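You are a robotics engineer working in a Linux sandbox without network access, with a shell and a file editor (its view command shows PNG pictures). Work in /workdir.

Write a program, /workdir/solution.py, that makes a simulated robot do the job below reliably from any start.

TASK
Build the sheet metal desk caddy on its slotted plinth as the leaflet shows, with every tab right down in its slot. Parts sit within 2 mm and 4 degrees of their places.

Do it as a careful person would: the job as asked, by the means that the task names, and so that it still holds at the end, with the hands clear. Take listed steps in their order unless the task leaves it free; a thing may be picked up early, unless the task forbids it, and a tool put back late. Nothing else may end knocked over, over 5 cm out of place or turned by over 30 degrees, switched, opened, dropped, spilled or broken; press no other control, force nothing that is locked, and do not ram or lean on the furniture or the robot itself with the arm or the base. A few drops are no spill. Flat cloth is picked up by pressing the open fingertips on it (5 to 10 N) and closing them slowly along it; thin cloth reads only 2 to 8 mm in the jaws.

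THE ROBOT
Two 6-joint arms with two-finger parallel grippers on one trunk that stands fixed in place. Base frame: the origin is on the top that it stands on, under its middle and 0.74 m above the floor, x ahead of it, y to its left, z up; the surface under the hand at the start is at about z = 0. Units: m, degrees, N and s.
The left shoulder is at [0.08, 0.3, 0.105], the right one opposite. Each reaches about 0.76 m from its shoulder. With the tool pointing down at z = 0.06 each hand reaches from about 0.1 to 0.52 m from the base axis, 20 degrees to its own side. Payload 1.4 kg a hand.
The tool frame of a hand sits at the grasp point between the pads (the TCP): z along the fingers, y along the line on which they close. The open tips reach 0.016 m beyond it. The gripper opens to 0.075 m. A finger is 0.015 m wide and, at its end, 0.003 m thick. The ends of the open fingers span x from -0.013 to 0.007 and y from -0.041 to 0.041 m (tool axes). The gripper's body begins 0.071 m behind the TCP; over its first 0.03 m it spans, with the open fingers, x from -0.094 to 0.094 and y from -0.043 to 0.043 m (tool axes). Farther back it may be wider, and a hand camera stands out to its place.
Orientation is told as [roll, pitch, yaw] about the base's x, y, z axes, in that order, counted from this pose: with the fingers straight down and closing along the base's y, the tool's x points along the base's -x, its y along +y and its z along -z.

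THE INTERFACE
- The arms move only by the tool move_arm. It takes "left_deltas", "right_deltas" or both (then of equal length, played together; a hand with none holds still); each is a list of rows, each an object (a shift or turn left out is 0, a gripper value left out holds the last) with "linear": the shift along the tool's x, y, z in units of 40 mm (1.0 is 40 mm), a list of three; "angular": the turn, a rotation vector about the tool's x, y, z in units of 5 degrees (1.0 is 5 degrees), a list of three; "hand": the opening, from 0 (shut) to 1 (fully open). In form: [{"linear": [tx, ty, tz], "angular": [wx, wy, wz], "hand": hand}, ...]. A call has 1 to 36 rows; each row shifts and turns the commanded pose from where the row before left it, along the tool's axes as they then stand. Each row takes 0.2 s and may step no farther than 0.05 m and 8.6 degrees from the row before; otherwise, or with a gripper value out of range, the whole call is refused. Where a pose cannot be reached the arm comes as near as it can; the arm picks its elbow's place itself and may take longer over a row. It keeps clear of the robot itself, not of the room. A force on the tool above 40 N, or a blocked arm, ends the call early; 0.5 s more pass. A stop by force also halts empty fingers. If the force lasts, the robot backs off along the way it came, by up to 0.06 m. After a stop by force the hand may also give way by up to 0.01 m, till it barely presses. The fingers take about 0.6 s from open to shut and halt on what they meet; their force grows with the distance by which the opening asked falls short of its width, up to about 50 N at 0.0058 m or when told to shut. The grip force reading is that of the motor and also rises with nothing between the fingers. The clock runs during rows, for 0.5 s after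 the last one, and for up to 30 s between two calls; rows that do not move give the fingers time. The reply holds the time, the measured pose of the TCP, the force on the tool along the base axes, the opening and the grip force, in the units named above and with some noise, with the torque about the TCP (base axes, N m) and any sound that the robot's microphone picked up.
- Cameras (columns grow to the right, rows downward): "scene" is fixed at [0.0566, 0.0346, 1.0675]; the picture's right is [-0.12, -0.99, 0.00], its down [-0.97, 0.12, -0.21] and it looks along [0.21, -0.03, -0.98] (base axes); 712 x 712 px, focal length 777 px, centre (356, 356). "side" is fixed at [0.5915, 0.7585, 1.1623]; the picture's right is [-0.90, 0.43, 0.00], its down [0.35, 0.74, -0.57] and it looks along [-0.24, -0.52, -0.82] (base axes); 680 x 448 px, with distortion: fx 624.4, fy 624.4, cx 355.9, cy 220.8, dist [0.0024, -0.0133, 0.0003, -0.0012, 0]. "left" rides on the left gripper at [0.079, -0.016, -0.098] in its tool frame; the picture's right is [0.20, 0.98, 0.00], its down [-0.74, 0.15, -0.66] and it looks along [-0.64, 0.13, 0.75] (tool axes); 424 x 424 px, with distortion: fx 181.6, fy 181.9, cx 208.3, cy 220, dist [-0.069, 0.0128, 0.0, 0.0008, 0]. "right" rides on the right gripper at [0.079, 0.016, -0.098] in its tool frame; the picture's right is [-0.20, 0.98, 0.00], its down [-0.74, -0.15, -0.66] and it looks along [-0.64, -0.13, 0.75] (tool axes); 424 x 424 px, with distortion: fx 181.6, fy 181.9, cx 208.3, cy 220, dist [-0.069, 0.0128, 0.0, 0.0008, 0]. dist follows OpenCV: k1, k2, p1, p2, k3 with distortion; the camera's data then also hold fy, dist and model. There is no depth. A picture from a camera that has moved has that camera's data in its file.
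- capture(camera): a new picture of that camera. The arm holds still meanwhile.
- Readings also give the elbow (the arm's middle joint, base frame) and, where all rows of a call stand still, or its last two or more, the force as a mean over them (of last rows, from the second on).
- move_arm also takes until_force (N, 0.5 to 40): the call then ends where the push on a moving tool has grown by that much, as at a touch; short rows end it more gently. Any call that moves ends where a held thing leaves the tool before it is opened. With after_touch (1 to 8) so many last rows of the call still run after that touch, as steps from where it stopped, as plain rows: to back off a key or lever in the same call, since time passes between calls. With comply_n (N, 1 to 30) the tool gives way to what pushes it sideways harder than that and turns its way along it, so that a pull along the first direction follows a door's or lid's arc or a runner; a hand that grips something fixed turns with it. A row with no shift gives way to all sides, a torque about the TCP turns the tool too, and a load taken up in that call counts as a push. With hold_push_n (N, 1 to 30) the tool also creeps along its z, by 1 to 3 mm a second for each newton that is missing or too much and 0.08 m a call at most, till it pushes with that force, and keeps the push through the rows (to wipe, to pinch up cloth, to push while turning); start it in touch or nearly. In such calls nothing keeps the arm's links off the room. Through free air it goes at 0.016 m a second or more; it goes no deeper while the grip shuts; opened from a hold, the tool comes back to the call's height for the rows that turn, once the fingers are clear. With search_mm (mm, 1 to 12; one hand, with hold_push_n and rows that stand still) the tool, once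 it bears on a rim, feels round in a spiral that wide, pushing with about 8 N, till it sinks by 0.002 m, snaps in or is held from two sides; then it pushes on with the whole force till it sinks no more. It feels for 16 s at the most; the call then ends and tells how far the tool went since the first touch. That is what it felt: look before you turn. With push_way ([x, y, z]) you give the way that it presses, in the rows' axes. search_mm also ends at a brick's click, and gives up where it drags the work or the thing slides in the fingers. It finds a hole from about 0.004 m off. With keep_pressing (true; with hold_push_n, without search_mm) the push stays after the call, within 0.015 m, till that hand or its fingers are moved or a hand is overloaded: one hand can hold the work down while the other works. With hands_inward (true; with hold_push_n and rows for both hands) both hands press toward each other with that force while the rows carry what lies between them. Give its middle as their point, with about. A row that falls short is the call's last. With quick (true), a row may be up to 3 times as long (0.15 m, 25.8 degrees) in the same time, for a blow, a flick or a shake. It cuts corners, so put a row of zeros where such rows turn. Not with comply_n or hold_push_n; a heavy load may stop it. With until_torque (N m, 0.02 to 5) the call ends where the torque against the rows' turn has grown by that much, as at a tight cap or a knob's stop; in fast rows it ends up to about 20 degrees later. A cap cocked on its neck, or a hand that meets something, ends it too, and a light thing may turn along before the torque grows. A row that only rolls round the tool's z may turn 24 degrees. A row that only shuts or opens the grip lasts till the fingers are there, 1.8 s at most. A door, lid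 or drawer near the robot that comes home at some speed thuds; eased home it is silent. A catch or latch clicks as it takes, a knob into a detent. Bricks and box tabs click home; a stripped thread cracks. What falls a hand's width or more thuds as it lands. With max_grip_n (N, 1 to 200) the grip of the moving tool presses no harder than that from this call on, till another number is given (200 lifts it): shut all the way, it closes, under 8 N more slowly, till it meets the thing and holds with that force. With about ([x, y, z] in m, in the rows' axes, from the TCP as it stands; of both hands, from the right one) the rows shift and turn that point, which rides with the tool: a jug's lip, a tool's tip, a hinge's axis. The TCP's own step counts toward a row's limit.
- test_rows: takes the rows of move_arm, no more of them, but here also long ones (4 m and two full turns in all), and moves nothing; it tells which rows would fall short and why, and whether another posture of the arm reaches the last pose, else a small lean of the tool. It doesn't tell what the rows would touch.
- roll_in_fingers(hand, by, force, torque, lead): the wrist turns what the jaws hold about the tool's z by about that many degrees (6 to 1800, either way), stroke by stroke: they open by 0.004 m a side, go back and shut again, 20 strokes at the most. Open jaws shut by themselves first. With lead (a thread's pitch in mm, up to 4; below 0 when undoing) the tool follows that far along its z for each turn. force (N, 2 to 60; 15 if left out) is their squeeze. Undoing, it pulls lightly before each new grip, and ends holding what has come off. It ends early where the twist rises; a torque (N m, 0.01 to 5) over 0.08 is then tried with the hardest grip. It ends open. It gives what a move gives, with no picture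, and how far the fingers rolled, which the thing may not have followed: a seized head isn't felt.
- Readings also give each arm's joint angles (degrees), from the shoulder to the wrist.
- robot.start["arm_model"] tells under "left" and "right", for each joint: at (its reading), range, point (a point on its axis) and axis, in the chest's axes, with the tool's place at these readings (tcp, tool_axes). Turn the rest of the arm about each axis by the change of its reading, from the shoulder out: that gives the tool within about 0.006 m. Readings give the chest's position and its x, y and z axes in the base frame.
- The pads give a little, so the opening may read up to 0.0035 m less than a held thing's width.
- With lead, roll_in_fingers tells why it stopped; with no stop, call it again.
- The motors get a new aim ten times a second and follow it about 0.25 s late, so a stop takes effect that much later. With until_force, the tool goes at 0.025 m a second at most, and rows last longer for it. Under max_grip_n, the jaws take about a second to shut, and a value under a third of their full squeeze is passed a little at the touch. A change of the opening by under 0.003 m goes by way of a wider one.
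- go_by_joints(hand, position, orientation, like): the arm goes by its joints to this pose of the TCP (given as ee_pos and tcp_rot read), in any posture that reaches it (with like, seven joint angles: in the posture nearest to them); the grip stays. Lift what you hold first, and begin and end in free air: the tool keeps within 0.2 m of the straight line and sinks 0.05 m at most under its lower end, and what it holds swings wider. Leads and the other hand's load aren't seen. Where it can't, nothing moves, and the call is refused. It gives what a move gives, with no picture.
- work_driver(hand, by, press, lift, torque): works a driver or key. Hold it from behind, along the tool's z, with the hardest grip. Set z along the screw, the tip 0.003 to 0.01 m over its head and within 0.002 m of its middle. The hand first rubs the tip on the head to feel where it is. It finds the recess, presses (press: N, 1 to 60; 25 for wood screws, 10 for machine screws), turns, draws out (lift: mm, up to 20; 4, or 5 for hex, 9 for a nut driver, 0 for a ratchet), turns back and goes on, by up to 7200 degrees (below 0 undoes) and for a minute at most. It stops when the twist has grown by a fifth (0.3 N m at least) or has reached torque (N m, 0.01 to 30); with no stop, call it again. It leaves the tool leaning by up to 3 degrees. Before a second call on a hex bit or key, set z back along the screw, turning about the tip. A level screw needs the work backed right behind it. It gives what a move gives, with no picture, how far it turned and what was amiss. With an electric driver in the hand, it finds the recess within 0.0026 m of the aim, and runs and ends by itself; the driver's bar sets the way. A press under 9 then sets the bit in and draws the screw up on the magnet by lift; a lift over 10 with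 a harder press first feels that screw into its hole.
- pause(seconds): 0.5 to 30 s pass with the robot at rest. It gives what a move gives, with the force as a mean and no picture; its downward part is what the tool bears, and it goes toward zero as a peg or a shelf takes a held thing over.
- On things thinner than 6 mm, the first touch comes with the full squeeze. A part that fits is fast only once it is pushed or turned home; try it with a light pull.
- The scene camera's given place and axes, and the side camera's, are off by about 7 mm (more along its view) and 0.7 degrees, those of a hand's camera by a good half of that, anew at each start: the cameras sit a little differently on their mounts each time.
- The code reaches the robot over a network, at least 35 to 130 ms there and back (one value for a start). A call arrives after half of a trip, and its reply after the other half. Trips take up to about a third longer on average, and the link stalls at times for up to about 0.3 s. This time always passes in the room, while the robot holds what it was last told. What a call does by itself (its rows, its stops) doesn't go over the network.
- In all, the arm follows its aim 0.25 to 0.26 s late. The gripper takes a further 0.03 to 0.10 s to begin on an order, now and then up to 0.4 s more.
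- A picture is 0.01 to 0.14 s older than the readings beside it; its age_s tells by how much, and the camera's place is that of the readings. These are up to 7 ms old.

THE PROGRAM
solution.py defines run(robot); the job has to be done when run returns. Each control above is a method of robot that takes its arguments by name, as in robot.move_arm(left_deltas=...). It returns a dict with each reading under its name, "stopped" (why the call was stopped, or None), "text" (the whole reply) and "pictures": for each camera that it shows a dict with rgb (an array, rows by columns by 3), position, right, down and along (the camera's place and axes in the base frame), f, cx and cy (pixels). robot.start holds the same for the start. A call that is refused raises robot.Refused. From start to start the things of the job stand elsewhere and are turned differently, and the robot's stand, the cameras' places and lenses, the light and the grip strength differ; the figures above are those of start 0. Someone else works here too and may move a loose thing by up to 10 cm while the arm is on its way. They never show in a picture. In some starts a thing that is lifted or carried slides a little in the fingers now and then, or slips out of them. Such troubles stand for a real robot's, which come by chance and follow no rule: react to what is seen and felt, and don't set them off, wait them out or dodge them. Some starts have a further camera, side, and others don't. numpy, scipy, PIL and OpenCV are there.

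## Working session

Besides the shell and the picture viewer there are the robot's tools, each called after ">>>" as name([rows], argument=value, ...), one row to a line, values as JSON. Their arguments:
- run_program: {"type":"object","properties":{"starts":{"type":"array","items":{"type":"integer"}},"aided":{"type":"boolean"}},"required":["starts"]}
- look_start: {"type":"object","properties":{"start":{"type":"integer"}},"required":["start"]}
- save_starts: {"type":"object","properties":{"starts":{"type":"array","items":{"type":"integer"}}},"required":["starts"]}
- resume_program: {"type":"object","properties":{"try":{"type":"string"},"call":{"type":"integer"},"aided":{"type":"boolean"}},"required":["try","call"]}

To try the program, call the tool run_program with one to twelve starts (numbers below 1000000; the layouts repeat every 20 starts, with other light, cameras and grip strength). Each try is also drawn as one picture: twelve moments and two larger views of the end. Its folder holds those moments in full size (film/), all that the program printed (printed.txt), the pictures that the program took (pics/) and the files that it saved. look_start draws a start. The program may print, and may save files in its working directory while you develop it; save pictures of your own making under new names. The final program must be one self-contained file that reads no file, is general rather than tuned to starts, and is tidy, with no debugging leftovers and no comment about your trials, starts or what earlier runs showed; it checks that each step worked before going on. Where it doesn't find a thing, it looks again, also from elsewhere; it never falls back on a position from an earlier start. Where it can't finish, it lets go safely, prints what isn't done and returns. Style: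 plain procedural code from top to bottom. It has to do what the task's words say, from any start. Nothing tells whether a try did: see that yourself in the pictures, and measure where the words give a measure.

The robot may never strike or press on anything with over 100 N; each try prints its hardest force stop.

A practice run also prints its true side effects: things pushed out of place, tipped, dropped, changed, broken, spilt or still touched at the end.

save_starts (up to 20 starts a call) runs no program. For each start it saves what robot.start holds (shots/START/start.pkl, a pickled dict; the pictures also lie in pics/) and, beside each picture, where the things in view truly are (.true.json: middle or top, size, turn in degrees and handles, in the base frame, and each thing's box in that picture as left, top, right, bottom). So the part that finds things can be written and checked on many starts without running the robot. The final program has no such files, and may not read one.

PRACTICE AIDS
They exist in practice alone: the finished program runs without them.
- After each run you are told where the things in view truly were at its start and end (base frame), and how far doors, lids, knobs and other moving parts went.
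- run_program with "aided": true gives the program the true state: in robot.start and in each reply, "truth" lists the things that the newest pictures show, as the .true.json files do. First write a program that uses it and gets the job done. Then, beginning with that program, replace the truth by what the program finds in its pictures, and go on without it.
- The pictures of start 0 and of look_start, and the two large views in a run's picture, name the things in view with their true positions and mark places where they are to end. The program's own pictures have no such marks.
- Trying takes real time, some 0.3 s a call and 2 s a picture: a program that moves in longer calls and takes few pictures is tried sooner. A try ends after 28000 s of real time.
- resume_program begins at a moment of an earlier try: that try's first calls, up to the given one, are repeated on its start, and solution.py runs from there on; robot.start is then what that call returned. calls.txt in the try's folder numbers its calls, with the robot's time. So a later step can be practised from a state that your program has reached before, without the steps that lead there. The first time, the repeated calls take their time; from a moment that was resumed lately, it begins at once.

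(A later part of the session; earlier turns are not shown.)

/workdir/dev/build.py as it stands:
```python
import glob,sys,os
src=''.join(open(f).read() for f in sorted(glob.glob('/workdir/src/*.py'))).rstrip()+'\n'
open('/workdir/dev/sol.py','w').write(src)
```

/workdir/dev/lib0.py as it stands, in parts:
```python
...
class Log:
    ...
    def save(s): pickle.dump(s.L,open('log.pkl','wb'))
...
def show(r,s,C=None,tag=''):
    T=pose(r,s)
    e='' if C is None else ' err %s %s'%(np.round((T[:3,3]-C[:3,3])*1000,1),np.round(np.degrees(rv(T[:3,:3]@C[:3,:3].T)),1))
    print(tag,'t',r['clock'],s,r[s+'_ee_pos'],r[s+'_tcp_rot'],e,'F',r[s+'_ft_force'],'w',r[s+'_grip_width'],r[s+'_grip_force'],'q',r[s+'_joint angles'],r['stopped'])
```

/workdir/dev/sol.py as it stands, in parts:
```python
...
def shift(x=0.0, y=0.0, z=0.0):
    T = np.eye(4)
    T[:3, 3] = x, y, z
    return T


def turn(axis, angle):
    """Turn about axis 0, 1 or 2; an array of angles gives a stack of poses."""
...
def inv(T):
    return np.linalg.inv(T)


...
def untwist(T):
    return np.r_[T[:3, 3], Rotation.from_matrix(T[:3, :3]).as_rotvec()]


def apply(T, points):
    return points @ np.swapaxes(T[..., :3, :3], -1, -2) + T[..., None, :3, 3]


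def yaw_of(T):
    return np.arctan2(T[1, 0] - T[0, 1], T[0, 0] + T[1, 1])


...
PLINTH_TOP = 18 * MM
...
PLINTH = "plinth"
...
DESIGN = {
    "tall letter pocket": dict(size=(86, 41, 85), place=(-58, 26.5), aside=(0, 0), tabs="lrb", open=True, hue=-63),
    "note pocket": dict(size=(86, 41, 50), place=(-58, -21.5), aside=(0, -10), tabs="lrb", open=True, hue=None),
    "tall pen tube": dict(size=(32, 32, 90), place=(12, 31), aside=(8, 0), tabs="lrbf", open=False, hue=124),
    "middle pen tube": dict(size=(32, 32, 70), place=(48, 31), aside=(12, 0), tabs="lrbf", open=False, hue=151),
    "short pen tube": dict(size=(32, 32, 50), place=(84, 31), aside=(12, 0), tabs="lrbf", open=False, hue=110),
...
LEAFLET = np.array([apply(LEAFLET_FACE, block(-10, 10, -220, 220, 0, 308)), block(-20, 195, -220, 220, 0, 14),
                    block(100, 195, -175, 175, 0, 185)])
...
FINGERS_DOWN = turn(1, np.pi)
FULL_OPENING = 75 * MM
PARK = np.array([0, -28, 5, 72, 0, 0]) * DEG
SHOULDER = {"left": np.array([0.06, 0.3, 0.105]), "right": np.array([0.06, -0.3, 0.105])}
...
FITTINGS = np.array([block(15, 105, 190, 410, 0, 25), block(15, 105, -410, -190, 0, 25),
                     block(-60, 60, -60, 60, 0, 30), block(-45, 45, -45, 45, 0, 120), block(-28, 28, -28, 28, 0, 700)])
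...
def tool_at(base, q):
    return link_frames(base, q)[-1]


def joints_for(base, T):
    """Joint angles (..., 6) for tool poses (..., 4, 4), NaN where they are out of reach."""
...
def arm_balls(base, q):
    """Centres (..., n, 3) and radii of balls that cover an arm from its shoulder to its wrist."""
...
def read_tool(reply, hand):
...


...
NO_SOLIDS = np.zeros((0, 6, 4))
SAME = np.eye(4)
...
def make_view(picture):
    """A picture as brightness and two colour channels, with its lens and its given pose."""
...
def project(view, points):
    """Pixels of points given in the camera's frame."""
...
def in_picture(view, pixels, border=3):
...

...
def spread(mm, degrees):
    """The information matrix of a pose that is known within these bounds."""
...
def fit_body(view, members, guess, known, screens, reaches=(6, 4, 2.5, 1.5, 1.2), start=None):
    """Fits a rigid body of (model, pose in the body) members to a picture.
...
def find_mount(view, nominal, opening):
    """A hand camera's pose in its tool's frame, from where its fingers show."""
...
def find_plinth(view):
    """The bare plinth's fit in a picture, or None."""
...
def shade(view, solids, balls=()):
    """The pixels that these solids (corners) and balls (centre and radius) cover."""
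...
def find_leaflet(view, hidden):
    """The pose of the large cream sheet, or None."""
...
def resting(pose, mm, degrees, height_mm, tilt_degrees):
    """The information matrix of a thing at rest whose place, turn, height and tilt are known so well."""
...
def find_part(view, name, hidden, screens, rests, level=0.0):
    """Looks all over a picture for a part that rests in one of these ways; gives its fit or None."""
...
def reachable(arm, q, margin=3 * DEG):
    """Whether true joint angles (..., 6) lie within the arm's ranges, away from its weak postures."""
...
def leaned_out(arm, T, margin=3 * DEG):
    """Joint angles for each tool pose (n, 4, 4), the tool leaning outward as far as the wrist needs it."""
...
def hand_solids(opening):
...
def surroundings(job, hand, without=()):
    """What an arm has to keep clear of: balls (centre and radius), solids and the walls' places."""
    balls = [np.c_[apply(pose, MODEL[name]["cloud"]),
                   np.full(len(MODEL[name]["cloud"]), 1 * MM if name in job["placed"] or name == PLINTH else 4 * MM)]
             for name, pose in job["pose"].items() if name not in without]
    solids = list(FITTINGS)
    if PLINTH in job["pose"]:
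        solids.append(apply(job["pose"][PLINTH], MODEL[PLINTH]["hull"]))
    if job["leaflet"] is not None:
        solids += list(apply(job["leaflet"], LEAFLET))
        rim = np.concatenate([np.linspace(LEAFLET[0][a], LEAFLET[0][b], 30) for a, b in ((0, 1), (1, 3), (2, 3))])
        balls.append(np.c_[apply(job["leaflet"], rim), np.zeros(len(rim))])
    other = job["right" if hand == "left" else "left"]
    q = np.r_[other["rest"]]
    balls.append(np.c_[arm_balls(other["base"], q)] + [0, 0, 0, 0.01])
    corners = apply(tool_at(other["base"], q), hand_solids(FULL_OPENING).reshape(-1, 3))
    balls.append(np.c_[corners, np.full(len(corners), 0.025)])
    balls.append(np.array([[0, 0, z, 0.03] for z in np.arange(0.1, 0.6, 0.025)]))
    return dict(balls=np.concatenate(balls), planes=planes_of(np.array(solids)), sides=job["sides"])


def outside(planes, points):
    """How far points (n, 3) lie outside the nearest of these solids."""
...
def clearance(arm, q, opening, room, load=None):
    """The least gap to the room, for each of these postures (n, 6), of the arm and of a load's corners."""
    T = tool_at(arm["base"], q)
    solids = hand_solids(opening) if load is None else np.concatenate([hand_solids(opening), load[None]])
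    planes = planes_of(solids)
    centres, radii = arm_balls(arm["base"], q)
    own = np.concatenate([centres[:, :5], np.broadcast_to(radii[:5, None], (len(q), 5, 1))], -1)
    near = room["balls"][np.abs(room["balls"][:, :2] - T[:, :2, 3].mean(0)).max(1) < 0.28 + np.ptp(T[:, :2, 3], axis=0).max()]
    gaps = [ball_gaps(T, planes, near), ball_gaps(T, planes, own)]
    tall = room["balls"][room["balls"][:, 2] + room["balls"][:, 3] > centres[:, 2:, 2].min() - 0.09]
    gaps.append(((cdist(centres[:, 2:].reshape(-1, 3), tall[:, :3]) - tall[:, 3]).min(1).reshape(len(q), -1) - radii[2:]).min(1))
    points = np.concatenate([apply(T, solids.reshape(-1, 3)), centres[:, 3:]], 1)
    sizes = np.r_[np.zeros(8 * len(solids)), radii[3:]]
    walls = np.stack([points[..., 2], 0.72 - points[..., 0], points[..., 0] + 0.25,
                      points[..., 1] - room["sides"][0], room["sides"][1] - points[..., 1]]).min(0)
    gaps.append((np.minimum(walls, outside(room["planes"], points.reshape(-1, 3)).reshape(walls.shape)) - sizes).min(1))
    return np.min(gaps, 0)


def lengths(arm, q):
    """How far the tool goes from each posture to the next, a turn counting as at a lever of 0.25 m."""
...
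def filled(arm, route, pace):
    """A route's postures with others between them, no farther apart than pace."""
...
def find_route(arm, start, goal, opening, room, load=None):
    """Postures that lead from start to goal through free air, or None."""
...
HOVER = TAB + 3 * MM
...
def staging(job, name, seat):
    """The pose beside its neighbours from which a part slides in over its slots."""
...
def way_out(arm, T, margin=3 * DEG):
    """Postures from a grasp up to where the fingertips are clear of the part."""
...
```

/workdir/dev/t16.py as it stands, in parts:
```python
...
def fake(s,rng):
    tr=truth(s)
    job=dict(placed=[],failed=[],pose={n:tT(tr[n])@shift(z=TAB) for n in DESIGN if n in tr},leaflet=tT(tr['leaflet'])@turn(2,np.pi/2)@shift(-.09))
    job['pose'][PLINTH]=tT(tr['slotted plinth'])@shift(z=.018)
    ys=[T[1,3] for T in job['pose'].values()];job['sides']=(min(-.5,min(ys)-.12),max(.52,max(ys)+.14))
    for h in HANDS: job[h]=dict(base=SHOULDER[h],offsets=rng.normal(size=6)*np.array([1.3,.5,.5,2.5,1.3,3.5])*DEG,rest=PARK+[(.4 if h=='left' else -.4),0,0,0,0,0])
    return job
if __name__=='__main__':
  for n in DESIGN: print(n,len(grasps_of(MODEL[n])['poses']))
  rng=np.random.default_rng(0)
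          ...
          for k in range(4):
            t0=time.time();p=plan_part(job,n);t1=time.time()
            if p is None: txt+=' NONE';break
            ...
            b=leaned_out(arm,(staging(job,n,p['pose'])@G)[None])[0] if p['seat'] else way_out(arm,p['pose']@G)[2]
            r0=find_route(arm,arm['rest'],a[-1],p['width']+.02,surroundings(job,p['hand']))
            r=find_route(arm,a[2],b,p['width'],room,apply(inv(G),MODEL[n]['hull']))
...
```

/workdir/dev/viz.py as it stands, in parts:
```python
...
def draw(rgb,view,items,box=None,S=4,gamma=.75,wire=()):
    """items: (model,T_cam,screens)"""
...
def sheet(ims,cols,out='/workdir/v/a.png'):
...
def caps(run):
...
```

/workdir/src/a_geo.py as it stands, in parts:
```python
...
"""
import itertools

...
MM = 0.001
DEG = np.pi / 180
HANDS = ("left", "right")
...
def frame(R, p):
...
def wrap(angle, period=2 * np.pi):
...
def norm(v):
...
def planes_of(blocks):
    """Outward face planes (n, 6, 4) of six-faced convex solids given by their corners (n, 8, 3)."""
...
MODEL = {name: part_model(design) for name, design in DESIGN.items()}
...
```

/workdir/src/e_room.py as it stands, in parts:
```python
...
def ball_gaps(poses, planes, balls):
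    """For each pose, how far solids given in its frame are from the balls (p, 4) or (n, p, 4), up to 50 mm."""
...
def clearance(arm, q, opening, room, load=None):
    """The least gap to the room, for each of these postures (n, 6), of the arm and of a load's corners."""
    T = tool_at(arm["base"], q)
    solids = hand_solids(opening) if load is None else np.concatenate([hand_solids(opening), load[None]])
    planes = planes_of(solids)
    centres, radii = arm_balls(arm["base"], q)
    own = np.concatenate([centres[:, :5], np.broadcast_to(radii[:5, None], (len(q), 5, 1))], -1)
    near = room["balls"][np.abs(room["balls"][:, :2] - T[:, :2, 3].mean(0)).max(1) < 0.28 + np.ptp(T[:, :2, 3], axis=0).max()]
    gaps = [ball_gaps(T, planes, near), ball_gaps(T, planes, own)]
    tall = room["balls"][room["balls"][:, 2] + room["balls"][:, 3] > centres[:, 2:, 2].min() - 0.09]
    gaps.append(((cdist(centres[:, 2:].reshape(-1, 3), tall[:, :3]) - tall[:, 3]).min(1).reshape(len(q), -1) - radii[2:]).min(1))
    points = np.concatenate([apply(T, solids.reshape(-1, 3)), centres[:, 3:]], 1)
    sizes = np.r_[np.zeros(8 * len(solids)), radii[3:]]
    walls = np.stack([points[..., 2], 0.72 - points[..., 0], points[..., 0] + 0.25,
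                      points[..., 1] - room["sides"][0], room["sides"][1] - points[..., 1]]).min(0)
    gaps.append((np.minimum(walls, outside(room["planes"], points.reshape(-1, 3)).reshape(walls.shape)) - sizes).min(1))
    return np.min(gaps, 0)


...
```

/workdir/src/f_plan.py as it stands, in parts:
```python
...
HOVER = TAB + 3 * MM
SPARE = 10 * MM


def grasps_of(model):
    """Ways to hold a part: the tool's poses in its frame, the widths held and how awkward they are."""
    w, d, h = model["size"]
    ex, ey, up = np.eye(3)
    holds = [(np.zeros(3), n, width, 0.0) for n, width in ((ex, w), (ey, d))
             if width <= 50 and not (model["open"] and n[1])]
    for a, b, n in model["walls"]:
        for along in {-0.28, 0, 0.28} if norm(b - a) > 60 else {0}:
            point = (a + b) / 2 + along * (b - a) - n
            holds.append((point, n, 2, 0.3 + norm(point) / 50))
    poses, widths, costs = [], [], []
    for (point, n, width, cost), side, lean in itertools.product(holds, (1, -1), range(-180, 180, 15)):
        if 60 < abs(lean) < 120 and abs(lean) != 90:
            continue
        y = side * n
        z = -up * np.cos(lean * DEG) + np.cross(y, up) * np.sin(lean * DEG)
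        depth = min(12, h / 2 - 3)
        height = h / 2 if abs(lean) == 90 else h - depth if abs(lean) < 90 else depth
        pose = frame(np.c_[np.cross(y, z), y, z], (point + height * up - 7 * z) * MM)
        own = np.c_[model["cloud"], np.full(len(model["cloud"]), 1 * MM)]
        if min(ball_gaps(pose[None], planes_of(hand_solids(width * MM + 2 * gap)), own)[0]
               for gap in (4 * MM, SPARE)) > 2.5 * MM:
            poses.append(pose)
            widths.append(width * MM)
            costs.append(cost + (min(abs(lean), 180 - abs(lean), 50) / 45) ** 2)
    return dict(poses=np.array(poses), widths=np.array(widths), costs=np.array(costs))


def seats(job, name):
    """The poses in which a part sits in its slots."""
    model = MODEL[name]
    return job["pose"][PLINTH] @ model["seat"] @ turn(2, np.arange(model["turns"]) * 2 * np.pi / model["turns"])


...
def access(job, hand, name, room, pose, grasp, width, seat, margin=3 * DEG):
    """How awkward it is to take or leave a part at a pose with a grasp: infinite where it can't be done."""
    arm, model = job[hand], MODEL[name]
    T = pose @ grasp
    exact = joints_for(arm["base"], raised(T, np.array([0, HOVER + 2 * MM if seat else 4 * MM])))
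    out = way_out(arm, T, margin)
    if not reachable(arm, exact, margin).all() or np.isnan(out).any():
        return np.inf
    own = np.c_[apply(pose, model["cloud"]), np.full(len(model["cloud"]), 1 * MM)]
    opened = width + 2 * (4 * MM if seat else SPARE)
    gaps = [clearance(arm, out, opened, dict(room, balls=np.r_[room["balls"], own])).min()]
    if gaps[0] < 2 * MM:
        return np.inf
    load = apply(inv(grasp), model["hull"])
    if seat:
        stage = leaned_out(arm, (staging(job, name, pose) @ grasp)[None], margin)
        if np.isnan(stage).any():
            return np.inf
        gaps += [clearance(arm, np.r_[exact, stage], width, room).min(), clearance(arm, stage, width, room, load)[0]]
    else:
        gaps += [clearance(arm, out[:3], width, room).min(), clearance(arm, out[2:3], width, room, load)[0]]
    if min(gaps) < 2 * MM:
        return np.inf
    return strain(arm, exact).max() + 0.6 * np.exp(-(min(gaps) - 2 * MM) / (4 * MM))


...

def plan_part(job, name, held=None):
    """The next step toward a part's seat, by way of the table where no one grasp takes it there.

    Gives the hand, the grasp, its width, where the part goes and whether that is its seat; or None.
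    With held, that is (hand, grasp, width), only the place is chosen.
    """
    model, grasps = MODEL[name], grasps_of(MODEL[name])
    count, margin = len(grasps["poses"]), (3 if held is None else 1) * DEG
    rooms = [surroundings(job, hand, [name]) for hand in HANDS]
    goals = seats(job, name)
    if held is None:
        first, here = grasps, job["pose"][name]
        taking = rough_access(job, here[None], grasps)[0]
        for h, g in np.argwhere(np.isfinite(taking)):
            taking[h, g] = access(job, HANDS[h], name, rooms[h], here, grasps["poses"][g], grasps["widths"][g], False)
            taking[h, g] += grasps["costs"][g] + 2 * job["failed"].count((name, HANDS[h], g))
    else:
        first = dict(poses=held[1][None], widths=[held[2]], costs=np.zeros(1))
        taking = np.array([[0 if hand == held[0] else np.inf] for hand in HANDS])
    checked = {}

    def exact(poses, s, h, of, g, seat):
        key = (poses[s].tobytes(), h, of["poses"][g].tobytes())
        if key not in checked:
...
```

```bash
cd /workdir && python - <<'E'
import sys;sys.path.insert(0,'/workdir/dev')
from viz import *
o=pickle.load(open('runs/006_start0/tr.pkl','rb'))
for k in (0,1,5,6,30): print(o[k][:3],o[k][4],o[k][5])
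L=pickle.load(open('runs/006_start0/log.pkl','rb'));print([ (k,v) for n,kk,r in L if n=='test_rows' for k,v in r.items() if k!='text'][:5])
ims=[]
for i,(h,pic,last) in caps('006_start0').items():
    v=make_view(pic);T=inv(v['pose'])@read_tool(last,'left');c=project(v,apply(T,np.array([[0,0,-.06]])))[0].astype(int)
    box=[c[0]-70,max(c[1]-80,0),c[0]+70,c[1]+60]
    ims.append(draw(pic['rgb'],v,[],box,S=3,gamma=.55));ims.append(draw(pic['rgb'],v,[],box,S=3,gamma=.55,wire=apply(T,hand_solids(.03))))
sheet(ims[::2]+ims[1::2],5)
E
```

```text
(0, -30, 0.16) 7 left hand would fall short: row 6, 7 (row 6: the arm would meet the robot's body; short by 0.02 m and 6.0 degrees; no clear posture reaches the last pose from here; it does with the tool turned by [18.0, 21.0, 10.0] degrees about the base axes)
(0, -30, 0.14) 7 left hand would fall short: row 6, 7 (row 6: the arm would meet the robot's body; short by 0.029 m and 8.0 degrees; no clear posture reaches the last pose from here)
(0, 0, 0.16) 6 every row is in reach
(0, 0, 0.14) 7 left hand would fall short: row 7 (row 7: the arm would meet the robot's body; short by 0.023 m and 0.0 degrees; no clear posture reaches the last pose from here; it does with the tool turned by [0.0, 15.0, 0.0] degrees about the base axes)
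(70, -30, 0.16) 15 every row is in reach
[('stopped', None), ('left hand would fall short', "row 6, 7 (row 6: the arm would meet the robot's body; short by 0.02 m and 6.0 degrees; no clear posture reaches the last pose from here; it does with the tool turned by [18.0, 21.0, 10.0] degrees about the base axes)"), ('pictures', {}), ('stopped', None), ('left hand would fall short', "row 6, 7 (row 6: the arm would meet the robot's body; short by 0.029 m and 8.0 degrees; no clear posture reaches the last pose from here)")]
```

View /workdir/v/a.png

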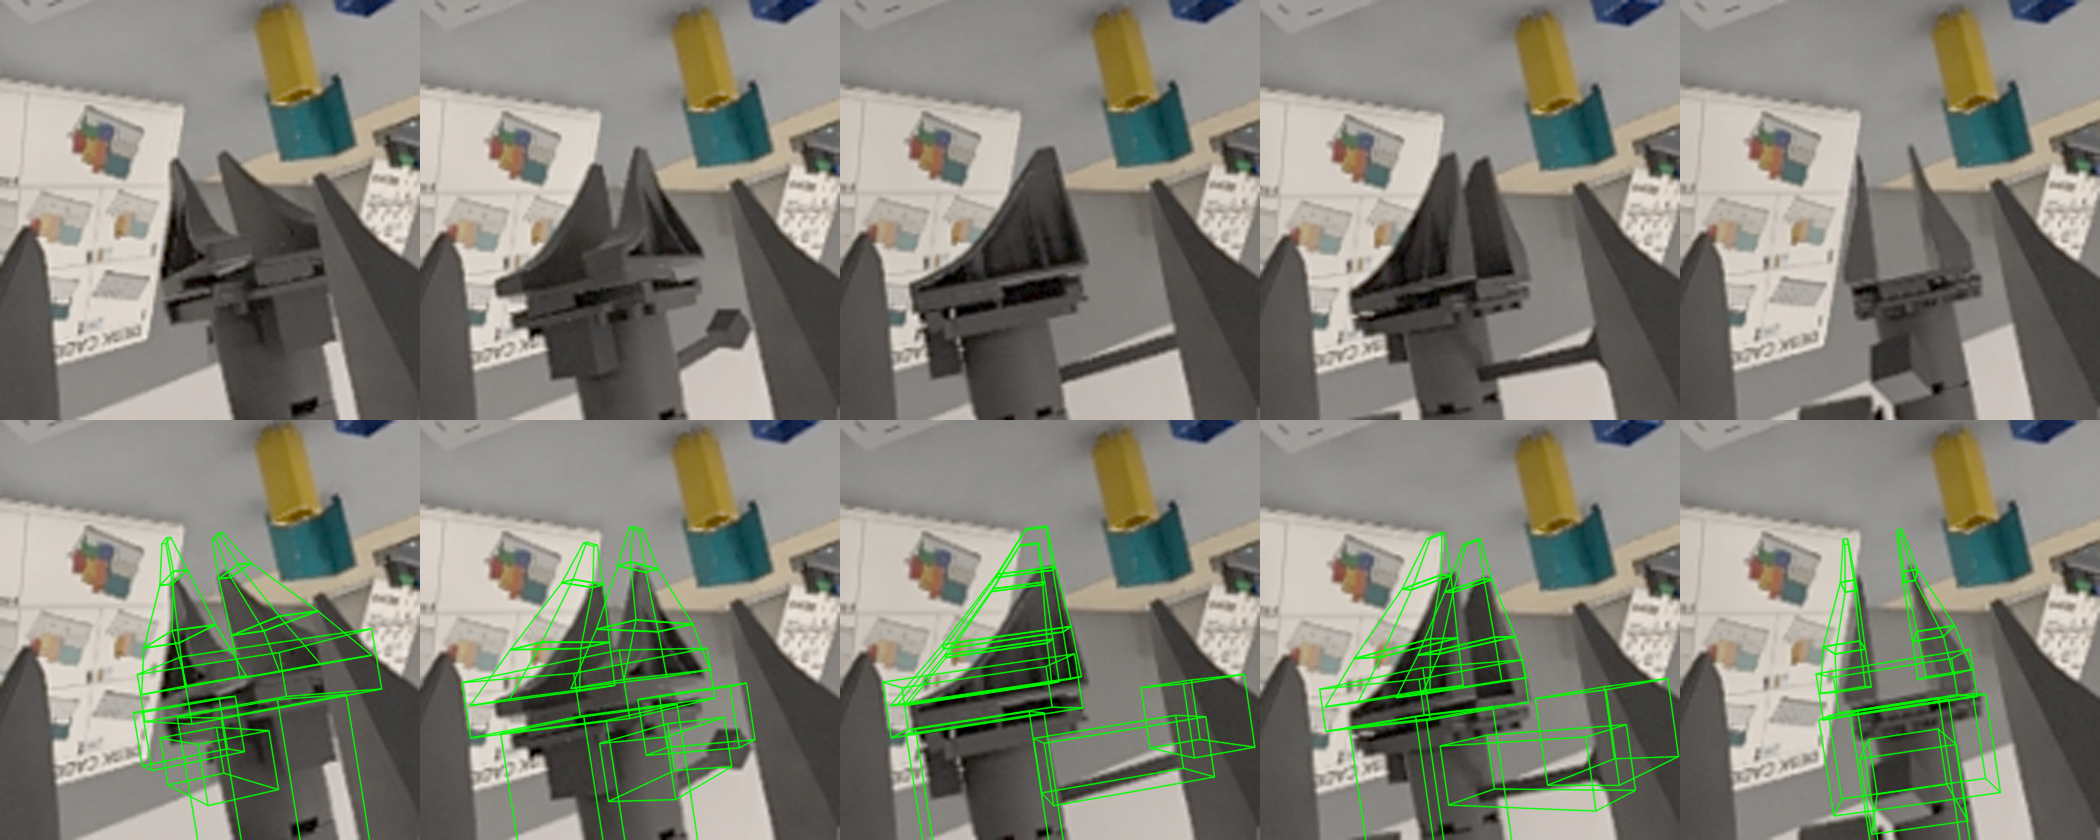

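```bash
cd /workdir && python - <<'E'
p='/workdir/src/e_room.py';s=open(p).read()
s=s.replace("np.broadcast_to(radii[:5, None], (len(q), 5, 1))","np.broadcast_to(radii[:5, None] - 14 * MM, (len(q), 5, 1))")
open(p,'w').write(s)
p='/workdir/src/f_plan.py';s=open(p).read()
old=s[s.index("def grasps_of("):s.index("def seats(")]
new='''@functools.cache
def grasps_of(name, fine):
    """Ways to hold a part: the tool's poses in its frame, the widths held and how awkward they are."""
    model = MODEL[name]
    w, d, h = model["size"]
    ex, ey, up = np.eye(3)
    shares = (-0.25, 0, 0.25) if fine else (0,)
    holds = [(share * length * along, n, width, 2 * abs(share))
             for n, width, along, length in ((ex, w, ey, d), (ey, d, ex, w)) for share in shares
             if width <= 50 and not (model["open"] and n[1])]
    for a, b, n in model["walls"]:
        for share in (-0.28, 0, 0.28) if norm(b - a) > 60 else shares:
            point = (a + b) / 2 + share * (b - a) - n
            holds.append((point, n, 2, 0.3 + norm(point) / 50))
    leans = np.array([-60, -45, -30, -15, 0, 15, 30, 45, 60] + [-37, -22, -7, 7, 22, 37] * fine)
    depth = min(12, h / 2 - 3)
    ways = [(lean, h - depth, 0) for lean in leans] + [(lean, h - 0.6 * depth, 0.6) for lean in leans if fine]
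    ways += [(180 + lean, depth, 0) for lean in leans[:9]] + [(90, h / 2, 0), (-90, h / 2, 0)]
    own = np.c_[model["cloud"], np.full(len(model["cloud"]), 1 * MM)]
    poses, widths, costs = [], [], []
    for (point, n, width, cost), side, (lean, height, shallow) in itertools.product(holds, (1, -1), ways):
        y = side * n
        z = -up * np.cos(lean * DEG) + np.cross(y, up) * np.sin(lean * DEG)
        pose = frame(np.c_[np.cross(y, z), y, z], (point + height * up - 7 * z) * MM)
        if min(ball_gaps(pose[None], planes_of(hand_solids(width * MM + 2 * gap)), own)[0]
               for gap in (LOOSE, SPARE)) > 2 * MM:
            poses.append(pose)
            widths.append(width * MM)
            costs.append(cost + shallow + (min(abs(wrap(lean, 180)), 50) / 45) ** 2)
    return dict(poses=np.array(poses), widths=np.array(widths), costs=np.array(costs))


'''
s=s.replace(old,new).replace("SPARE = 10 * MM\n","SPARE = 8 * MM\nLOOSE = 2.5 * MM\n")
s=s.replace("(4 * MM if seat else SPARE)","(LOOSE if seat else SPARE)").replace("if gaps[0] < 2 * MM:","if gaps[0] < 1.5 * MM:").replace("if min(gaps) < 2 * MM:","if min(gaps) < 1.5 * MM:")
s=s.replace('''    gaps = [clearance(arm, out, opened, dict(room, balls=np.r_[room["balls"], own])).min()]
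''','''    gaps = [clearance(arm, out, opened, room if seat else dict(room, balls=np.r_[room["balls"], own])).min()]
''')
s=s.replace("def plan_part(job, name, held=None):","def plan_part(job, name, fine, held=None):").replace("grasps_of(MODEL[name])","grasps_of(name, fine)")
s=s.replace('''job["failed"].count((name, HANDS[h], g))''','''job["failed"].count((name, HANDS[h], fine, g))''')
open(p,'w').write(s)
p='/workdir/src/a_geo.py';s=open(p).read()
s=s.replace("import itertools","import functools\nimport itertools")
open(p,'w').write(s)
E
sed -i "s/len(grasps_of(MODEL\[n\])\['poses'\])/len(grasps_of(n,False)['poses']),len(grasps_of(n,True)['poses'])/; s/p=plan_part(job,n);/p=plan_part(job,n,False);txt+='' if p else ' F';p=p or plan_part(job,n,True);/" dev/t16.py
export OMP_NUM_THREADS=1 OPENBLAS_NUM_THREADS=1; python dev/build.py; (timeout 500 python dev/t16.py 0 10  > /tmp/a.txt &  sleep 2; timeout 500 python dev/t16.py 10 20 | tail -n +8 > /tmp/b.txt; wait); cat /tmp/a.txt /tmp/b.txt
```

```text
tall letter pocket 96 376
note pocket 96 376
tall pen tube 80 500
middle pen tube 80 500
short pen tube 80 500
clip well 104 596
ticket pocket 88 492
0  lw0(0,0) | rw-15(0,2) | ra0(1,0) | la0(1,0) | ra0(0,0) | lw-15(0,1) | rw-15(0,0)
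1  rw0(1,0) | rw-15(0,1) | ra-15(1,1) | la15(1,0) | ra-15(1,4) | lw-30(0,0) | ra0(10,0) la-15(1,1)
2  lw0(0,0) | rw-15(0,0) | ra0(1,0) | la0(1,0) | ra-15(0,1) | lw-15(1,0) | ra-15(0,0)
3  lw-30(0,0) | rw0(0,2) | ra0(1,0) | ra0(1,1) | ra0(0,0) | rw-15(1,3) | ra-30(0,0)
4  lw-15(0,1) | rw-15(0,1) | ra-15(0,0) | la-15(1,1) | ra15(0,1) | lw-15(1,0) | la15(1,0)
5  rw-15(1,0) | rw-15(0,1) | ra-15!1(0,4) | ra-30!1(1,3) | ra-15(0,4) | lw-15(0,3) | rw0(0,1)
6  lw-15(1,0) | rw0(3,0) rw-15(0,0) | ra-15(0,0) | la-15(0,1) | ra0(1,0) | lw-15(0,3) | ra-30(0,0)
7  lw0(1,0) | rw-15(0,1) | ra-15(0,0) | ra-15(1,1) | ra-15(0,0) | lw-15(0,1) | ra15(0,0)
8  lw-15(0,0) | rw-15(0,0) | ra-15(0,0) | ra0(1,2) | ra0(1,0) | lw-15(1,1) | rw-30(0,0)
9  lw0(2,2) lw-15(0,0) | rw-15(0,0) | ra0(1,2) | la15(0,3) | ra0!1(1,4) | lw-15(1,0) | ra0(1,0)
10  rw-15(1,0) | rw-15(0,0) | ra0(1,0) | la-30(1,0) | ra0(0,1) | lw-15(0,0) | ra-15(0,1)
11  lw0(3,0) lw0(0,0) | rw-15(0,4) | ra0(1,1) | la0(1,1) | ra0(1,0) | lw-15(1,1) | ra-30(0,0)
12  lw-15(1,0) | rw0(0,0) | ra-15(1,0) | la0(1,0) | ra-15(1,4) | lw-15(1,0) | ra0(0,0)
13  rw-15(1,0) | rw-15(0,2) | ra0(0,2) | ra-15!1(1,4) | ra0(1,0) | F lw-22(36,1) | rw-15(0,0)
14  rw0(1,0) | rw0(0,1) | ra0(1,0) | la-30(1,0) | F NONE | rw-15(1,2) | rw30(0,1)
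15  lw-15(1,0) | rw0(0,0) | la-30(0,0) | la-15(1,1) | ra0(0,0) | F lw0(31,0) | rw-15(0,0)
16  lw-30(0,0) | rw-15(1,0) | ra-15(0,0) | la15(0,1) | ra-15(1,0) | F lw-22(31,0) | ra0(0,0)
17  lw-30(0,0) | rw-15(0,0) | ra-15(1,0) | la-30(1,0) | ra0(0,1) | rw-15(0,0) | ra0(0,0)
18  lw0(1,3) rw-15(0,3) | rw0(1,3) | ra0(0,0) | ra0(1,0) | ra0(0,0) | rw-15(0,2) | F rw-15(34,3)
19  lw-15(0,0) | rw0(3,0) rw-30(0,2) | ra-15(0,0) | la0(1,1) | ra-30(0,0) | lw-15(0,2) | ra-30(0,1)
```

```bash
cd /workdir && python - <<'E'
p='/workdir/src/e_room.py';s=open(p).read()
s=s.replace('''    q = np.r_[other["rest"]]
''','''    q = other["q"]
''')
s=s.replace('''    return dict(balls=np.concatenate(balls), planes=planes_of(np.array(solids)), sides=job["sides"])''','''    # While a part's place is unknown it may stand anywhere. No wall stands right next to a part.
    unknown = any(name not in job["pose"] and name not in without for name in DESIGN)
    return dict(balls=np.concatenate(balls), planes=planes_of(np.array(solids)), sides=job["sides"],
                floor=0.1 if unknown else 0.0)''')
s=s.replace("walls = np.stack([points[..., 2], ","walls = np.stack([points[..., 2] - room[\"floor\"], ")
open(p,'w').write(s)
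E
sed -i "s/rest=PARK/q=PARK/; s/arm\['rest'\]/arm['q']/" dev/t16.py
cat > src/g_move.py <<'E'
# ---------------------------------------------------------------- moving

class Stuck(Exception):
    """The job can't go on."""


def take_readings(job, reply):
    for hand in HANDS:
        arm = job[hand]
        arm["q"] = joints_for(arm["base"], read_tool(reply, hand)) + arm["offsets"]
        arm["opening"] = reply[hand + "_grip_width"]
        arm["force"] = np.array(reply[hand + "_ft_force"])
    job["reply"] = reply
    return reply["stopped"]


def tool_of(arm):
    return tool_at(arm["base"], arm["q"])


def send(job, hand, rows, **options):
    """Plays rows; gives why they were stopped, or None."""
    for start in range(0, len(rows), 36):
        stopped = take_readings(job, job["robot"].move_arm(**{hand + "_deltas": rows[start:start + 36]}, **options))
        if stopped:
            return stopped
    return None


def play(job, hand, route, pace=0.03, opening=None, **options):
    """Moves an arm through these postures, slowly near both ends."""
    arm = job[hand]
    route = filled(arm, [arm["q"], *route], 0.033)
    gone = np.r_[0, np.cumsum(lengths(arm, route))]
    path = [route[0]]
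    for i in range(1, len(route)):
        step = min(pace, 0.012 + 0.4 * min(gone[i - 1], gone[-1] - gone[i]))
        path += list(filled(arm, route[i - 1:i + 1], step)[1:])
    poses = tool_at(arm["base"], np.array(path) - arm["offsets"])
    steps = [untwist(inv(a) @ b) for a, b in zip(poses, poses[1:])]
    rows = [{"linear": (step[:3] / 0.04).tolist(), "angular": (step[3:] / (5 * DEG)).tolist()} for step in steps]
    if opening is not None:
        rows[0]["hand"] = float(min(opening / FULL_OPENING, 1))
    return send(job, hand, rows, **options)


def set_jaws(job, hand, opening):
    send(job, hand, [{"hand": float(min(opening / FULL_OPENING, 1))}, {}, {}])


def load_of(job, hand):
    """The corners, in the tool's frame, of what a hand holds."""
    held = job["held"]
    return apply(inv(held["grasp"]), MODEL[held["name"]]["hull"]) if held and held["hand"] == hand else None


def travel(job, hand, goal, opening=None):
    """Takes an arm through free air to a posture; tells whether it got there."""
    arm, load = job[hand], load_of(job, hand)
    room = surroundings(job, hand, [job["held"]["name"]] if job["held"] else [])
    route = find_route(arm, arm["q"], goal, max(arm["opening"], opening or 0), room, load)
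    if route is None:
        print("DEV no route", hand, np.degrees(goal).round())
        return False
    stopped = play(job, hand, route, opening=opening)
    if stopped:
        print("DEV travel stopped", stopped)
    return not stopped and lengths(arm, np.array([arm["q"], goal]))[0] < 0.012


def park(job, hand):
    goal = PARK + [(22 if hand == "left" else -15) * DEG, 0, 0, 0, 0, 0]
    return np.abs(job[hand]["q"] - goal).max() < 10 * DEG or travel(job, hand, goal)


def other_hand(hand):
    return HANDS[1 - HANDS.index(hand)]


# ---------------------------------------------------------------- looking

def look(job, camera):
    """A new picture, with its camera's true pose, the solids in front of it and the pixels to disregard."""
    view = make_view(job["robot"].capture(camera=camera)["pictures"][camera])
    if camera in HANDS:
        arm = job[camera]
        view["joints"] = joints_for(arm["base"], view["pose"] @ inv(arm["nominal"]))
        view["pose"] = tool_at(arm["base"], view["joints"] + arm["offsets"]) @ arm["mount"]
    else:
        view["pose"] = job["scene fix"] @ view["pose"]
    return with_robot(job, view, camera)


def with_robot(job, view, camera):
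    solids, balls = [*FITTINGS], []
    for hand in HANDS:
        arm = job[hand]
        if hand == camera:
            solids += list(apply(view["pose"] @ inv(arm["mount"]), hand_solids(arm["opening"])[:7]))
        else:
            solids += list(apply(tool_of(arm), hand_solids(arm["opening"])))
            balls += list(np.c_[arm_balls(arm["base"], arm["q"])])
    view["robot"] = shade(view, solids, balls)
    view["screens"] = planes_of(apply(inv(view["pose"]), np.array(solids[len(FITTINGS):])))
    return view


def hidden_from(job, view, pale=False):
    """The pixels in which no loose part is to be looked for."""
    solids = [] if job["leaflet"] is None else list(apply(job["leaflet"], LEAFLET))
    if pale and PLINTH in job["pose"]:
        solids += [apply(job["pose"][name], MODEL[name]["hull"]) for name in [PLINTH] + job["placed"]]
    return view["robot"] | shade(view, solids)


def in_clear_view(view, hidden, points):
    """Which of these points show well enough for a part to be recognised there."""
    eye = view["pose"][:3, 3]
    seen = apply(inv(view["pose"]), points)
    pixels = project(view, seen)
    columns, rows = np.clip(pixels.round().astype(int), 0, np.array(hidden.shape[::-1]) - 1).T
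    return (in_picture(view, pixels, 8) & ~hidden[rows, columns] & (seen[:, 2] > 0.02)
            & (eye[2] > 0.55 * norm(points - eye)))


def at_rest(view, T, rest, level=0.0):
    """The resting pose nearest to a pose seen in the camera's frame, along its line of sight."""
    eye, pose = view["pose"][:3, 3], view["pose"] @ T @ inv(rest)
    spot = eye + (pose[:3, 3] - eye) * (level - eye[2]) / (pose[2, 3] - eye[2])
    return shift(*spot) @ turn(2, yaw_of(pose)) @ rest


def loose_parts(job):
    return [name for name in DESIGN if name not in job["placed"] and not (job["held"] and job["held"]["name"] == name)]


def note_parts(job, view, names):
    """Brings the places of these loose parts up to date; gives the fits of those that show."""
    fits = {}
    for name in names:
        hidden, rests = hidden_from(job, view, DESIGN[name]["hue"] is None), MODEL[name]["rests"]
        fit = find_part(view, name, hidden, view["screens"], rests if name in job["fallen"] else rests[:1])
        if fit and fit["score"] > 0.85 and fit["share"] > 0.6:
            fits[name] = fit
            job["pose"][name] = at_rest(view, fit["pose"], fit["rest"])
            y = job["pose"][name][1, 3]
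            job["sides"] = min(job["sides"][0], y - 0.12), max(job["sides"][1], y + 0.14)
        elif name in job["pose"] and in_clear_view(view, hidden, apply(job["pose"][name], MODEL[name]["cloud"])).mean() > 0.9:
            print("DEV lost", name, fit and (fit["score"], fit["share"]))
            del job["pose"][name]
    return fits


def lookouts(job, hand):
    """Postures high over the table that are free now, and the hand camera's poses in them."""
    arm, chance = job[hand], np.random.default_rng(0)
    bearing, radius, height, lean, roll = chance.uniform((-2, 0.12, 0.14, -0.5, -1.9), (2, 0.44, 0.2, 0.15, 1.9), (900, 5)).T
    T = turn(2, bearing) @ turn(1, lean) @ turn(0, chance.normal(0, 0.2, 900)) @ turn(2, roll) @ FINGERS_DOWN
    T[:, :3, 3] = np.c_[arm["base"][0] + radius * np.cos(bearing), arm["base"][1] + radius * np.sin(bearing), height]
    q = joints_for(arm["base"], T)
    q = q[reachable(arm, q, 6 * DEG)]
    q = q[clearance(arm, q, FULL_OPENING, dict(surroundings(job, hand), floor=0.1)) > 0.022]
    return q, tool_at(arm["base"], q) @ arm["mount"]


def in_sight(cameras, points):
    """For each hand camera's pose, which points would lie in the part of its picture that the fingers leave free."""
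    x, y, z = np.moveaxis(apply(inv(cameras), points), -1, 0)
    return ((np.abs(x) < 0.9 * z) & (y > -0.95 * z) & (y < -0.1 * z)
            & (cameras[:, 2:3, 3] > 0.58 * np.sqrt(x * x + y * y + z * z)))


def look_around(job, notice):
    """Shows notice new pictures, of the table's least seen places first, until it is content."""
    places = np.array(list(itertools.product(np.arange(-0.03, 0.62, 0.03), np.arange(-0.63, 0.64, 0.03), [0.03])))
    interest = np.ones(len(places))
    camera, visited = "scene", []
    for _ in range(20):
        view = look(job, camera)
        if notice(view):
            return True
        hidden = hidden_from(job, view)
        interest *= np.where(in_clear_view(view, cv2.dilate(hidden.astype(np.uint8), np.ones((15, 15))) > 0, places), 0.15, 1)
        if job["leaflet"] is not None:
            interest *= outside(planes_of(apply(job["leaflet"], LEAFLET)), places * [1, 1, 0.2]) > 0
        if camera != "scene":
            camera = "scene"
            continue
        choices = []
        for hand in HANDS:
            q, cameras = lookouts(job, hand)
            choices += list(zip(in_sight(cameras, places) @ interest, itertools.repeat(hand), map(tuple, q)))
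        for _, hand, q in [choice for choice in sorted(choices, reverse=True) if choice[2] not in visited][:6]:
            visited.append(q)
            if (job["held"] or park(job, other_hand(hand))) and travel(job, hand, np.array(q), FULL_OPENING):
                camera = hand
                break
    return False


def locate_parts(job):
    """Looks where the loose parts are now, and searches for any whose place is unknown."""
    def notice(view):
        note_parts(job, view, [name for name in loose_parts(job) if "joints" not in view or name not in job["pose"]])
        return all(name in job["pose"] for name in loose_parts(job))

    return look_around(job, notice)


def calibrate(job):
    """Finds how far the joints truly stand from their readings, from views of the plinth."""
    sightings = []
    for hand in HANDS:
        arm, used = job[hand], []
        q, cameras = lookouts(job, hand)
        corners = apply(job["pose"][PLINTH], MODEL[PLINTH]["hull"][1::2] * 0.8)
        merit = in_sight(cameras, corners).sum(1) - 8 * norm(cameras[:, :3, 3] - corners.mean(0))
        while len(used) < 7 and sum(s[0] == hand for s in sightings) < 3:
            novelty = np.min([norm(q - u) for u in used], 0) if used else 0
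            used.append(q[np.argmax(merit + np.minimum(novelty, 1.8) - 5 * (novelty == 0))])
            if travel(job, hand, used[-1]):
                view = look(job, hand)
                fit = find_plinth(view)
                print("DEV calib", hand, np.degrees(used[-1]).round(), fit and fit["count"])
                if fit and fit["count"] > 100:
                    sightings.append((hand, view["joints"], fit["pose"]))
        park(job, hand)
    if not sightings:
        raise Stuck("the hand cameras don't see the plinth")

    def misses(v):
        plinth = shift(v[12], v[13], PLINTH_TOP) @ turn(2, v[14])
        rows = [v[:12] / np.tile([1.5, 0.6, 0.6, 2.5, 1.5, 3.5], 2) / DEG / 2]
        for hand, q, seen in sightings:
            camera = tool_at(job[hand]["base"], q + v[:12].reshape(2, 6)[HANDS.index(hand)]) @ job[hand]["mount"]
            rows.append(untwist(inv(plinth) @ camera @ seen) / np.repeat([1.5 * MM, 0.4 * DEG], 3) / 2)
        return np.concatenate(rows)

    v = np.r_[np.zeros(12), job["pose"][PLINTH][:2, 3], yaw_of(job["pose"][PLINTH])]
    for loss in ("soft_l1", "cauchy"):
        v = least_squares(misses, v, loss=loss, x_scale=0.01).x
    print("DEV offsets", np.degrees(v[:12]).round(1), v[12:14].round(4), np.degrees(v[14]).round(1), "worst", np.abs(misses(v)[12:]).reshape(-1, 6).max(1).round(1))
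    for hand, offsets in zip(HANDS, v[:12].reshape(2, 6)):
        job[hand]["offsets"] = offsets
    take_readings(job, job["reply"])
    job["pose"][PLINTH] = shift(v[12], v[13], PLINTH_TOP) @ turn(2, v[14])


def set_out(robot):
    """The job's state, as far as the start tells it."""
    job = {"robot": robot, "pose": {}, "placed": [], "held": None, "failed": [], "fallen": set(), "leaflet": None,
           "sides": (-0.5, 0.52), "scene fix": SAME}
    for hand in HANDS:
        view = make_view(robot.start["pictures"][hand])
        nominal = inv(read_tool(robot.start, hand)) @ view["pose"]
        mount, share = find_mount(view, nominal, robot.start[hand + "_grip_width"])
        job[hand] = dict(base=SHOULDER[hand], offsets=np.zeros(6), nominal=nominal, mount=mount if share > 0.5 else nominal)
    take_readings(job, robot.start)
    return job


def survey(job):
    """Raises the arms, finds the leaflet and the plinth, and brings arms and cameras into one frame."""
    view = with_robot(job, make_view(job["robot"].start["pictures"]["scene"]), "scene")
    job["leaflet"] = find_leaflet(view, view["robot"])
    for hand in HANDS:
        arm = job[hand]
        play(job, hand, leaned_out(arm, (shift(-0.06, 0, 0.035) @ tool_of(arm))[None]))
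        park(job, hand)

    def notice(view):
        if job["leaflet"] is None:
            job["leaflet"] = find_leaflet(view, view["robot"])
        fit = find_plinth(view)
        if fit:
            job["pose"][PLINTH] = at_rest(view, fit["pose"], SAME, PLINTH_TOP)
        return fit

    if not look_around(job, notice):
        raise Stuck("the plinth is nowhere to be seen")
    calibrate(job)
    view = look(job, "scene")
    fit = find_plinth(view)
    if fit:
        seen, plinth = view["pose"] @ fit["pose"], job["pose"][PLINTH]
        job["scene fix"] = shift(*plinth[:3, 3]) @ turn(2, yaw_of(plinth) - yaw_of(seen)) @ shift(*-seen[:3, 3])
        view["pose"] = job["scene fix"] @ view["pose"]
        leaflet = find_leaflet(view, with_robot(job, view, "scene")["robot"])
        job["leaflet"] = job["leaflet"] if leaflet is None else leaflet


E
cat > src/h_job.py <<'E'
# ---------------------------------------------------------------- handling a part

def assembly_of(job):
    return [(MODEL[PLINTH], SAME)] + [(MODEL[name], inv(job["pose"][PLINTH]) @ job["pose"][name]) for name in job["placed"]]


def move_assembly(job, plinth):
    change = plinth @ inv(job["pose"][PLINTH])
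    for name in [PLINTH] + job["placed"]:
        job["pose"][name] = change @ job["pose"][name]


def best_fit(view, members, guess, known, screens, starts, good):
    """Fits from the guess and, unless that matches well, from other starts too."""
    best = fit_body(view, members, guess, known, screens, (3, 2, 1.5, 1.2))
    for start in starts:
        if best["share"] > good:
            break
        fit = fit_body(view, members, guess, known, screens, start=start)
        best = max(best, fit, key=lambda f: f["share"] * f["count"])
    return best


def see_held(job, view, screens=NO_SOLIDS):
    """Measures how the held part sits in the fingers; gives its fit, or None where it isn't there."""
    held = job["held"]
    to_camera, place = inv(job[held["hand"]]["mount"]), inv(held["grasp"])
    slides = sorted(itertools.product((0, -6, 6), (0, 6, -6, 13), (0, -8, 8, -18, 18)), key=lambda s: norm(np.array(s)))
    starts = [to_camera @ shift(x * MM, 0, z * MM) @ turn(1, angle * DEG) @ place for x, z, angle in slides]
    fit = best_fit(view, [(MODEL[held["name"]], SAME)], to_camera @ place, spread(4, 4),
                   np.concatenate([view["screens"], screens]), starts, 0.85)
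    print("DEV held %.2f %d" % (fit["share"], fit["count"]), dev(untwist(inv(to_camera @ place) @ fit["pose"])))
    if fit["share"] < 0.6 or fit["count"] < 40:
        return None
    held["grasp"] = inv(fit["pose"]) @ to_camera
    return fit


def see_assembly(job, view, screens):
    """Measures where the plinth stands; gives its fit, or None where it isn't near its last place."""
    plinth = job["pose"][PLINTH]
    guess = inv(view["pose"]) @ plinth
    starts = [guess @ shift(x * MM, y * MM) for x, y in itertools.product((0, -5, 5), repeat=2)]
    fit = best_fit(view, assembly_of(job), guess, resting(plinth, 4, 1.5, 2, 0.5),
                   np.concatenate([view["screens"], screens]), starts, 0.8)
    print("DEV asm %.2f %d" % (fit["share"], fit["count"]), dev(untwist(inv(guess) @ fit["pose"])))
    if fit["share"] < 0.55 or fit["count"] < 30:
        return None
    return fit


def dev(v):
    return np.round(np.r_[v[:3] / MM, v[3:] / DEG], 2)


def pick(job, name, plan):
    """Takes a part off the table; tells whether it is in the hand."""
    hand, grasp = plan["hand"], plan["grasp"]
    arm, planned = job[hand], job["pose"][name]
    model = MODEL[name]
    if not park(job, other_hand(hand)) or not travel(job, hand, way_out(arm, planned @ grasp)[-1], plan["width"] + 2 * SPARE):
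        return False
    for _ in range(3):
        view = look(job, hand)
        fit = note_parts(job, view, [name]).get(name)
        if not fit:
            print("DEV part not seen")
            return False
        seen = min((view["pose"] @ fit["pose"] @ turn(2, k * 2 * np.pi / model["turns"]) for k in range(model["turns"])),
                   key=lambda pose: norm(untwist(inv(planned) @ pose)[3:]))
        change = untwist(inv(planned) @ seen)
        print("DEV pick %.2f %.2f" % (fit["score"], fit["share"]), dev(change))
        way = way_out(arm, seen @ grasp, 0.5 * DEG)
        if norm(change[:3]) > 0.015 or norm(change[3:]) > 15 * DEG or np.isnan(way).any():
            return False
        if lengths(arm, np.array([arm["q"], way[-1]]))[0] < 5 * MM:
            break
        play(job, hand, way[-1:])
    stopped = play(job, hand, way[::-1], until_force=14)
    print("DEV down", stopped, dev(untwist(inv(seen @ grasp) @ tool_of(arm))))
    if lengths(arm, np.array([arm["q"], way[0]]))[0] > 5 * MM:
        play(job, hand, way[1:])
        return False
    set_jaws(job, hand, 0)
    job["held"] = dict(name=name, hand=hand, grasp=grasp, width=plan["width"])
    del job["pose"][name]
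    stopped = play(job, hand, way[1:3])
    print("DEV lifted", stopped, arm["opening"])
    return see_held(job, look(job, hand)) is not None


def sight(job):
    """The held part's pose in the frame of its nearest seat, from a new picture; or None."""
    held = job["held"]
    model, arm = MODEL[held["name"]], job[held["hand"]]
    view = look(job, held["hand"])
    around = np.concatenate([MODEL[name]["planes"] @ inv(job["pose"][name]) @ view["pose"] for name in [PLINTH] + job["placed"]])
    part = see_held(job, view, around)
    plinth = part and see_assembly(job, view, model["planes"] @ inv(part["pose"]))
    if not plinth:
        return None
    move_assembly(job, at_rest(view, plinth["pose"], SAME, PLINTH_TOP))
    poses = inv(plinth["pose"] @ inv(job["pose"][PLINTH]) @ seats(job, held["name"])) @ part["pose"]
    pose = poses[np.argmax(poses[:, 0, 0])]
    print("DEV sight", dev(untwist(pose)), "tips", (apply(pose, model["tips"]) - model["tips"]).mean(0).round(5) / MM, "F", arm["force"])
    return pose


def steer(job, pose, wanted, **options):
    """Moves the held part from one pose to another, both in its seat's frame."""
    held = job["held"]
    arm = job[held["hand"]]
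    q = joints_for(arm["base"], tool_of(arm) @ inv(held["grasp"]) @ inv(pose) @ wanted @ held["grasp"])
    return play(job, held["hand"], [q], **options)


def tab_error(name, pose):
    """How far the worst tab's end is from standing over its slot."""
    tips = MODEL[name]["tips"]
    return np.abs(apply(pose, tips) - tips)[:, :2].max()


E
cat > solution.py <<'E'
import sys,os
sys.path.insert(0,'/workdir/dev')
from sol import *
from lib0 import Log
import pickle
def run(robot):
    R=Log(robot)
    try:
        job=set_out(R);survey(job);print(locate_parts(job),{n:(T[:2,3].round(3),round(yaw_of(T)/DEG)) for n,T in job['pose'].items()})
        name='tall letter pocket';plan=plan_part(job,name,False) or plan_part(job,name,True)
        print(plan['hand'],plan['seat'],pick(job,name,plan))
        h=job['held'];arm=job[h['hand']]
        plan=plan_part(job,name,False,(h['hand'],h['grasp'],h['width']))
        print(travel(job,h['hand'],leaned_out(arm,(staging(job,name,plan['pose'])@h['grasp'])[None],DEG)[0]))
        for k in range(6):
            pose=sight(job)
            if k==5: break
            steer(job,pose,shift(z=HOVER))
        pickle.dump({k:v for k,v in job.items() if k!='robot'},open('job.pkl','wb'));print('calls',len(R.L)-1)
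        for k in range(3):
            print(steer(job,pose,shift(z=-.002),until_force=8));pose=sight(job)
    finally: R.save()
E
python dev/build.py
```

```text
(no output)
```

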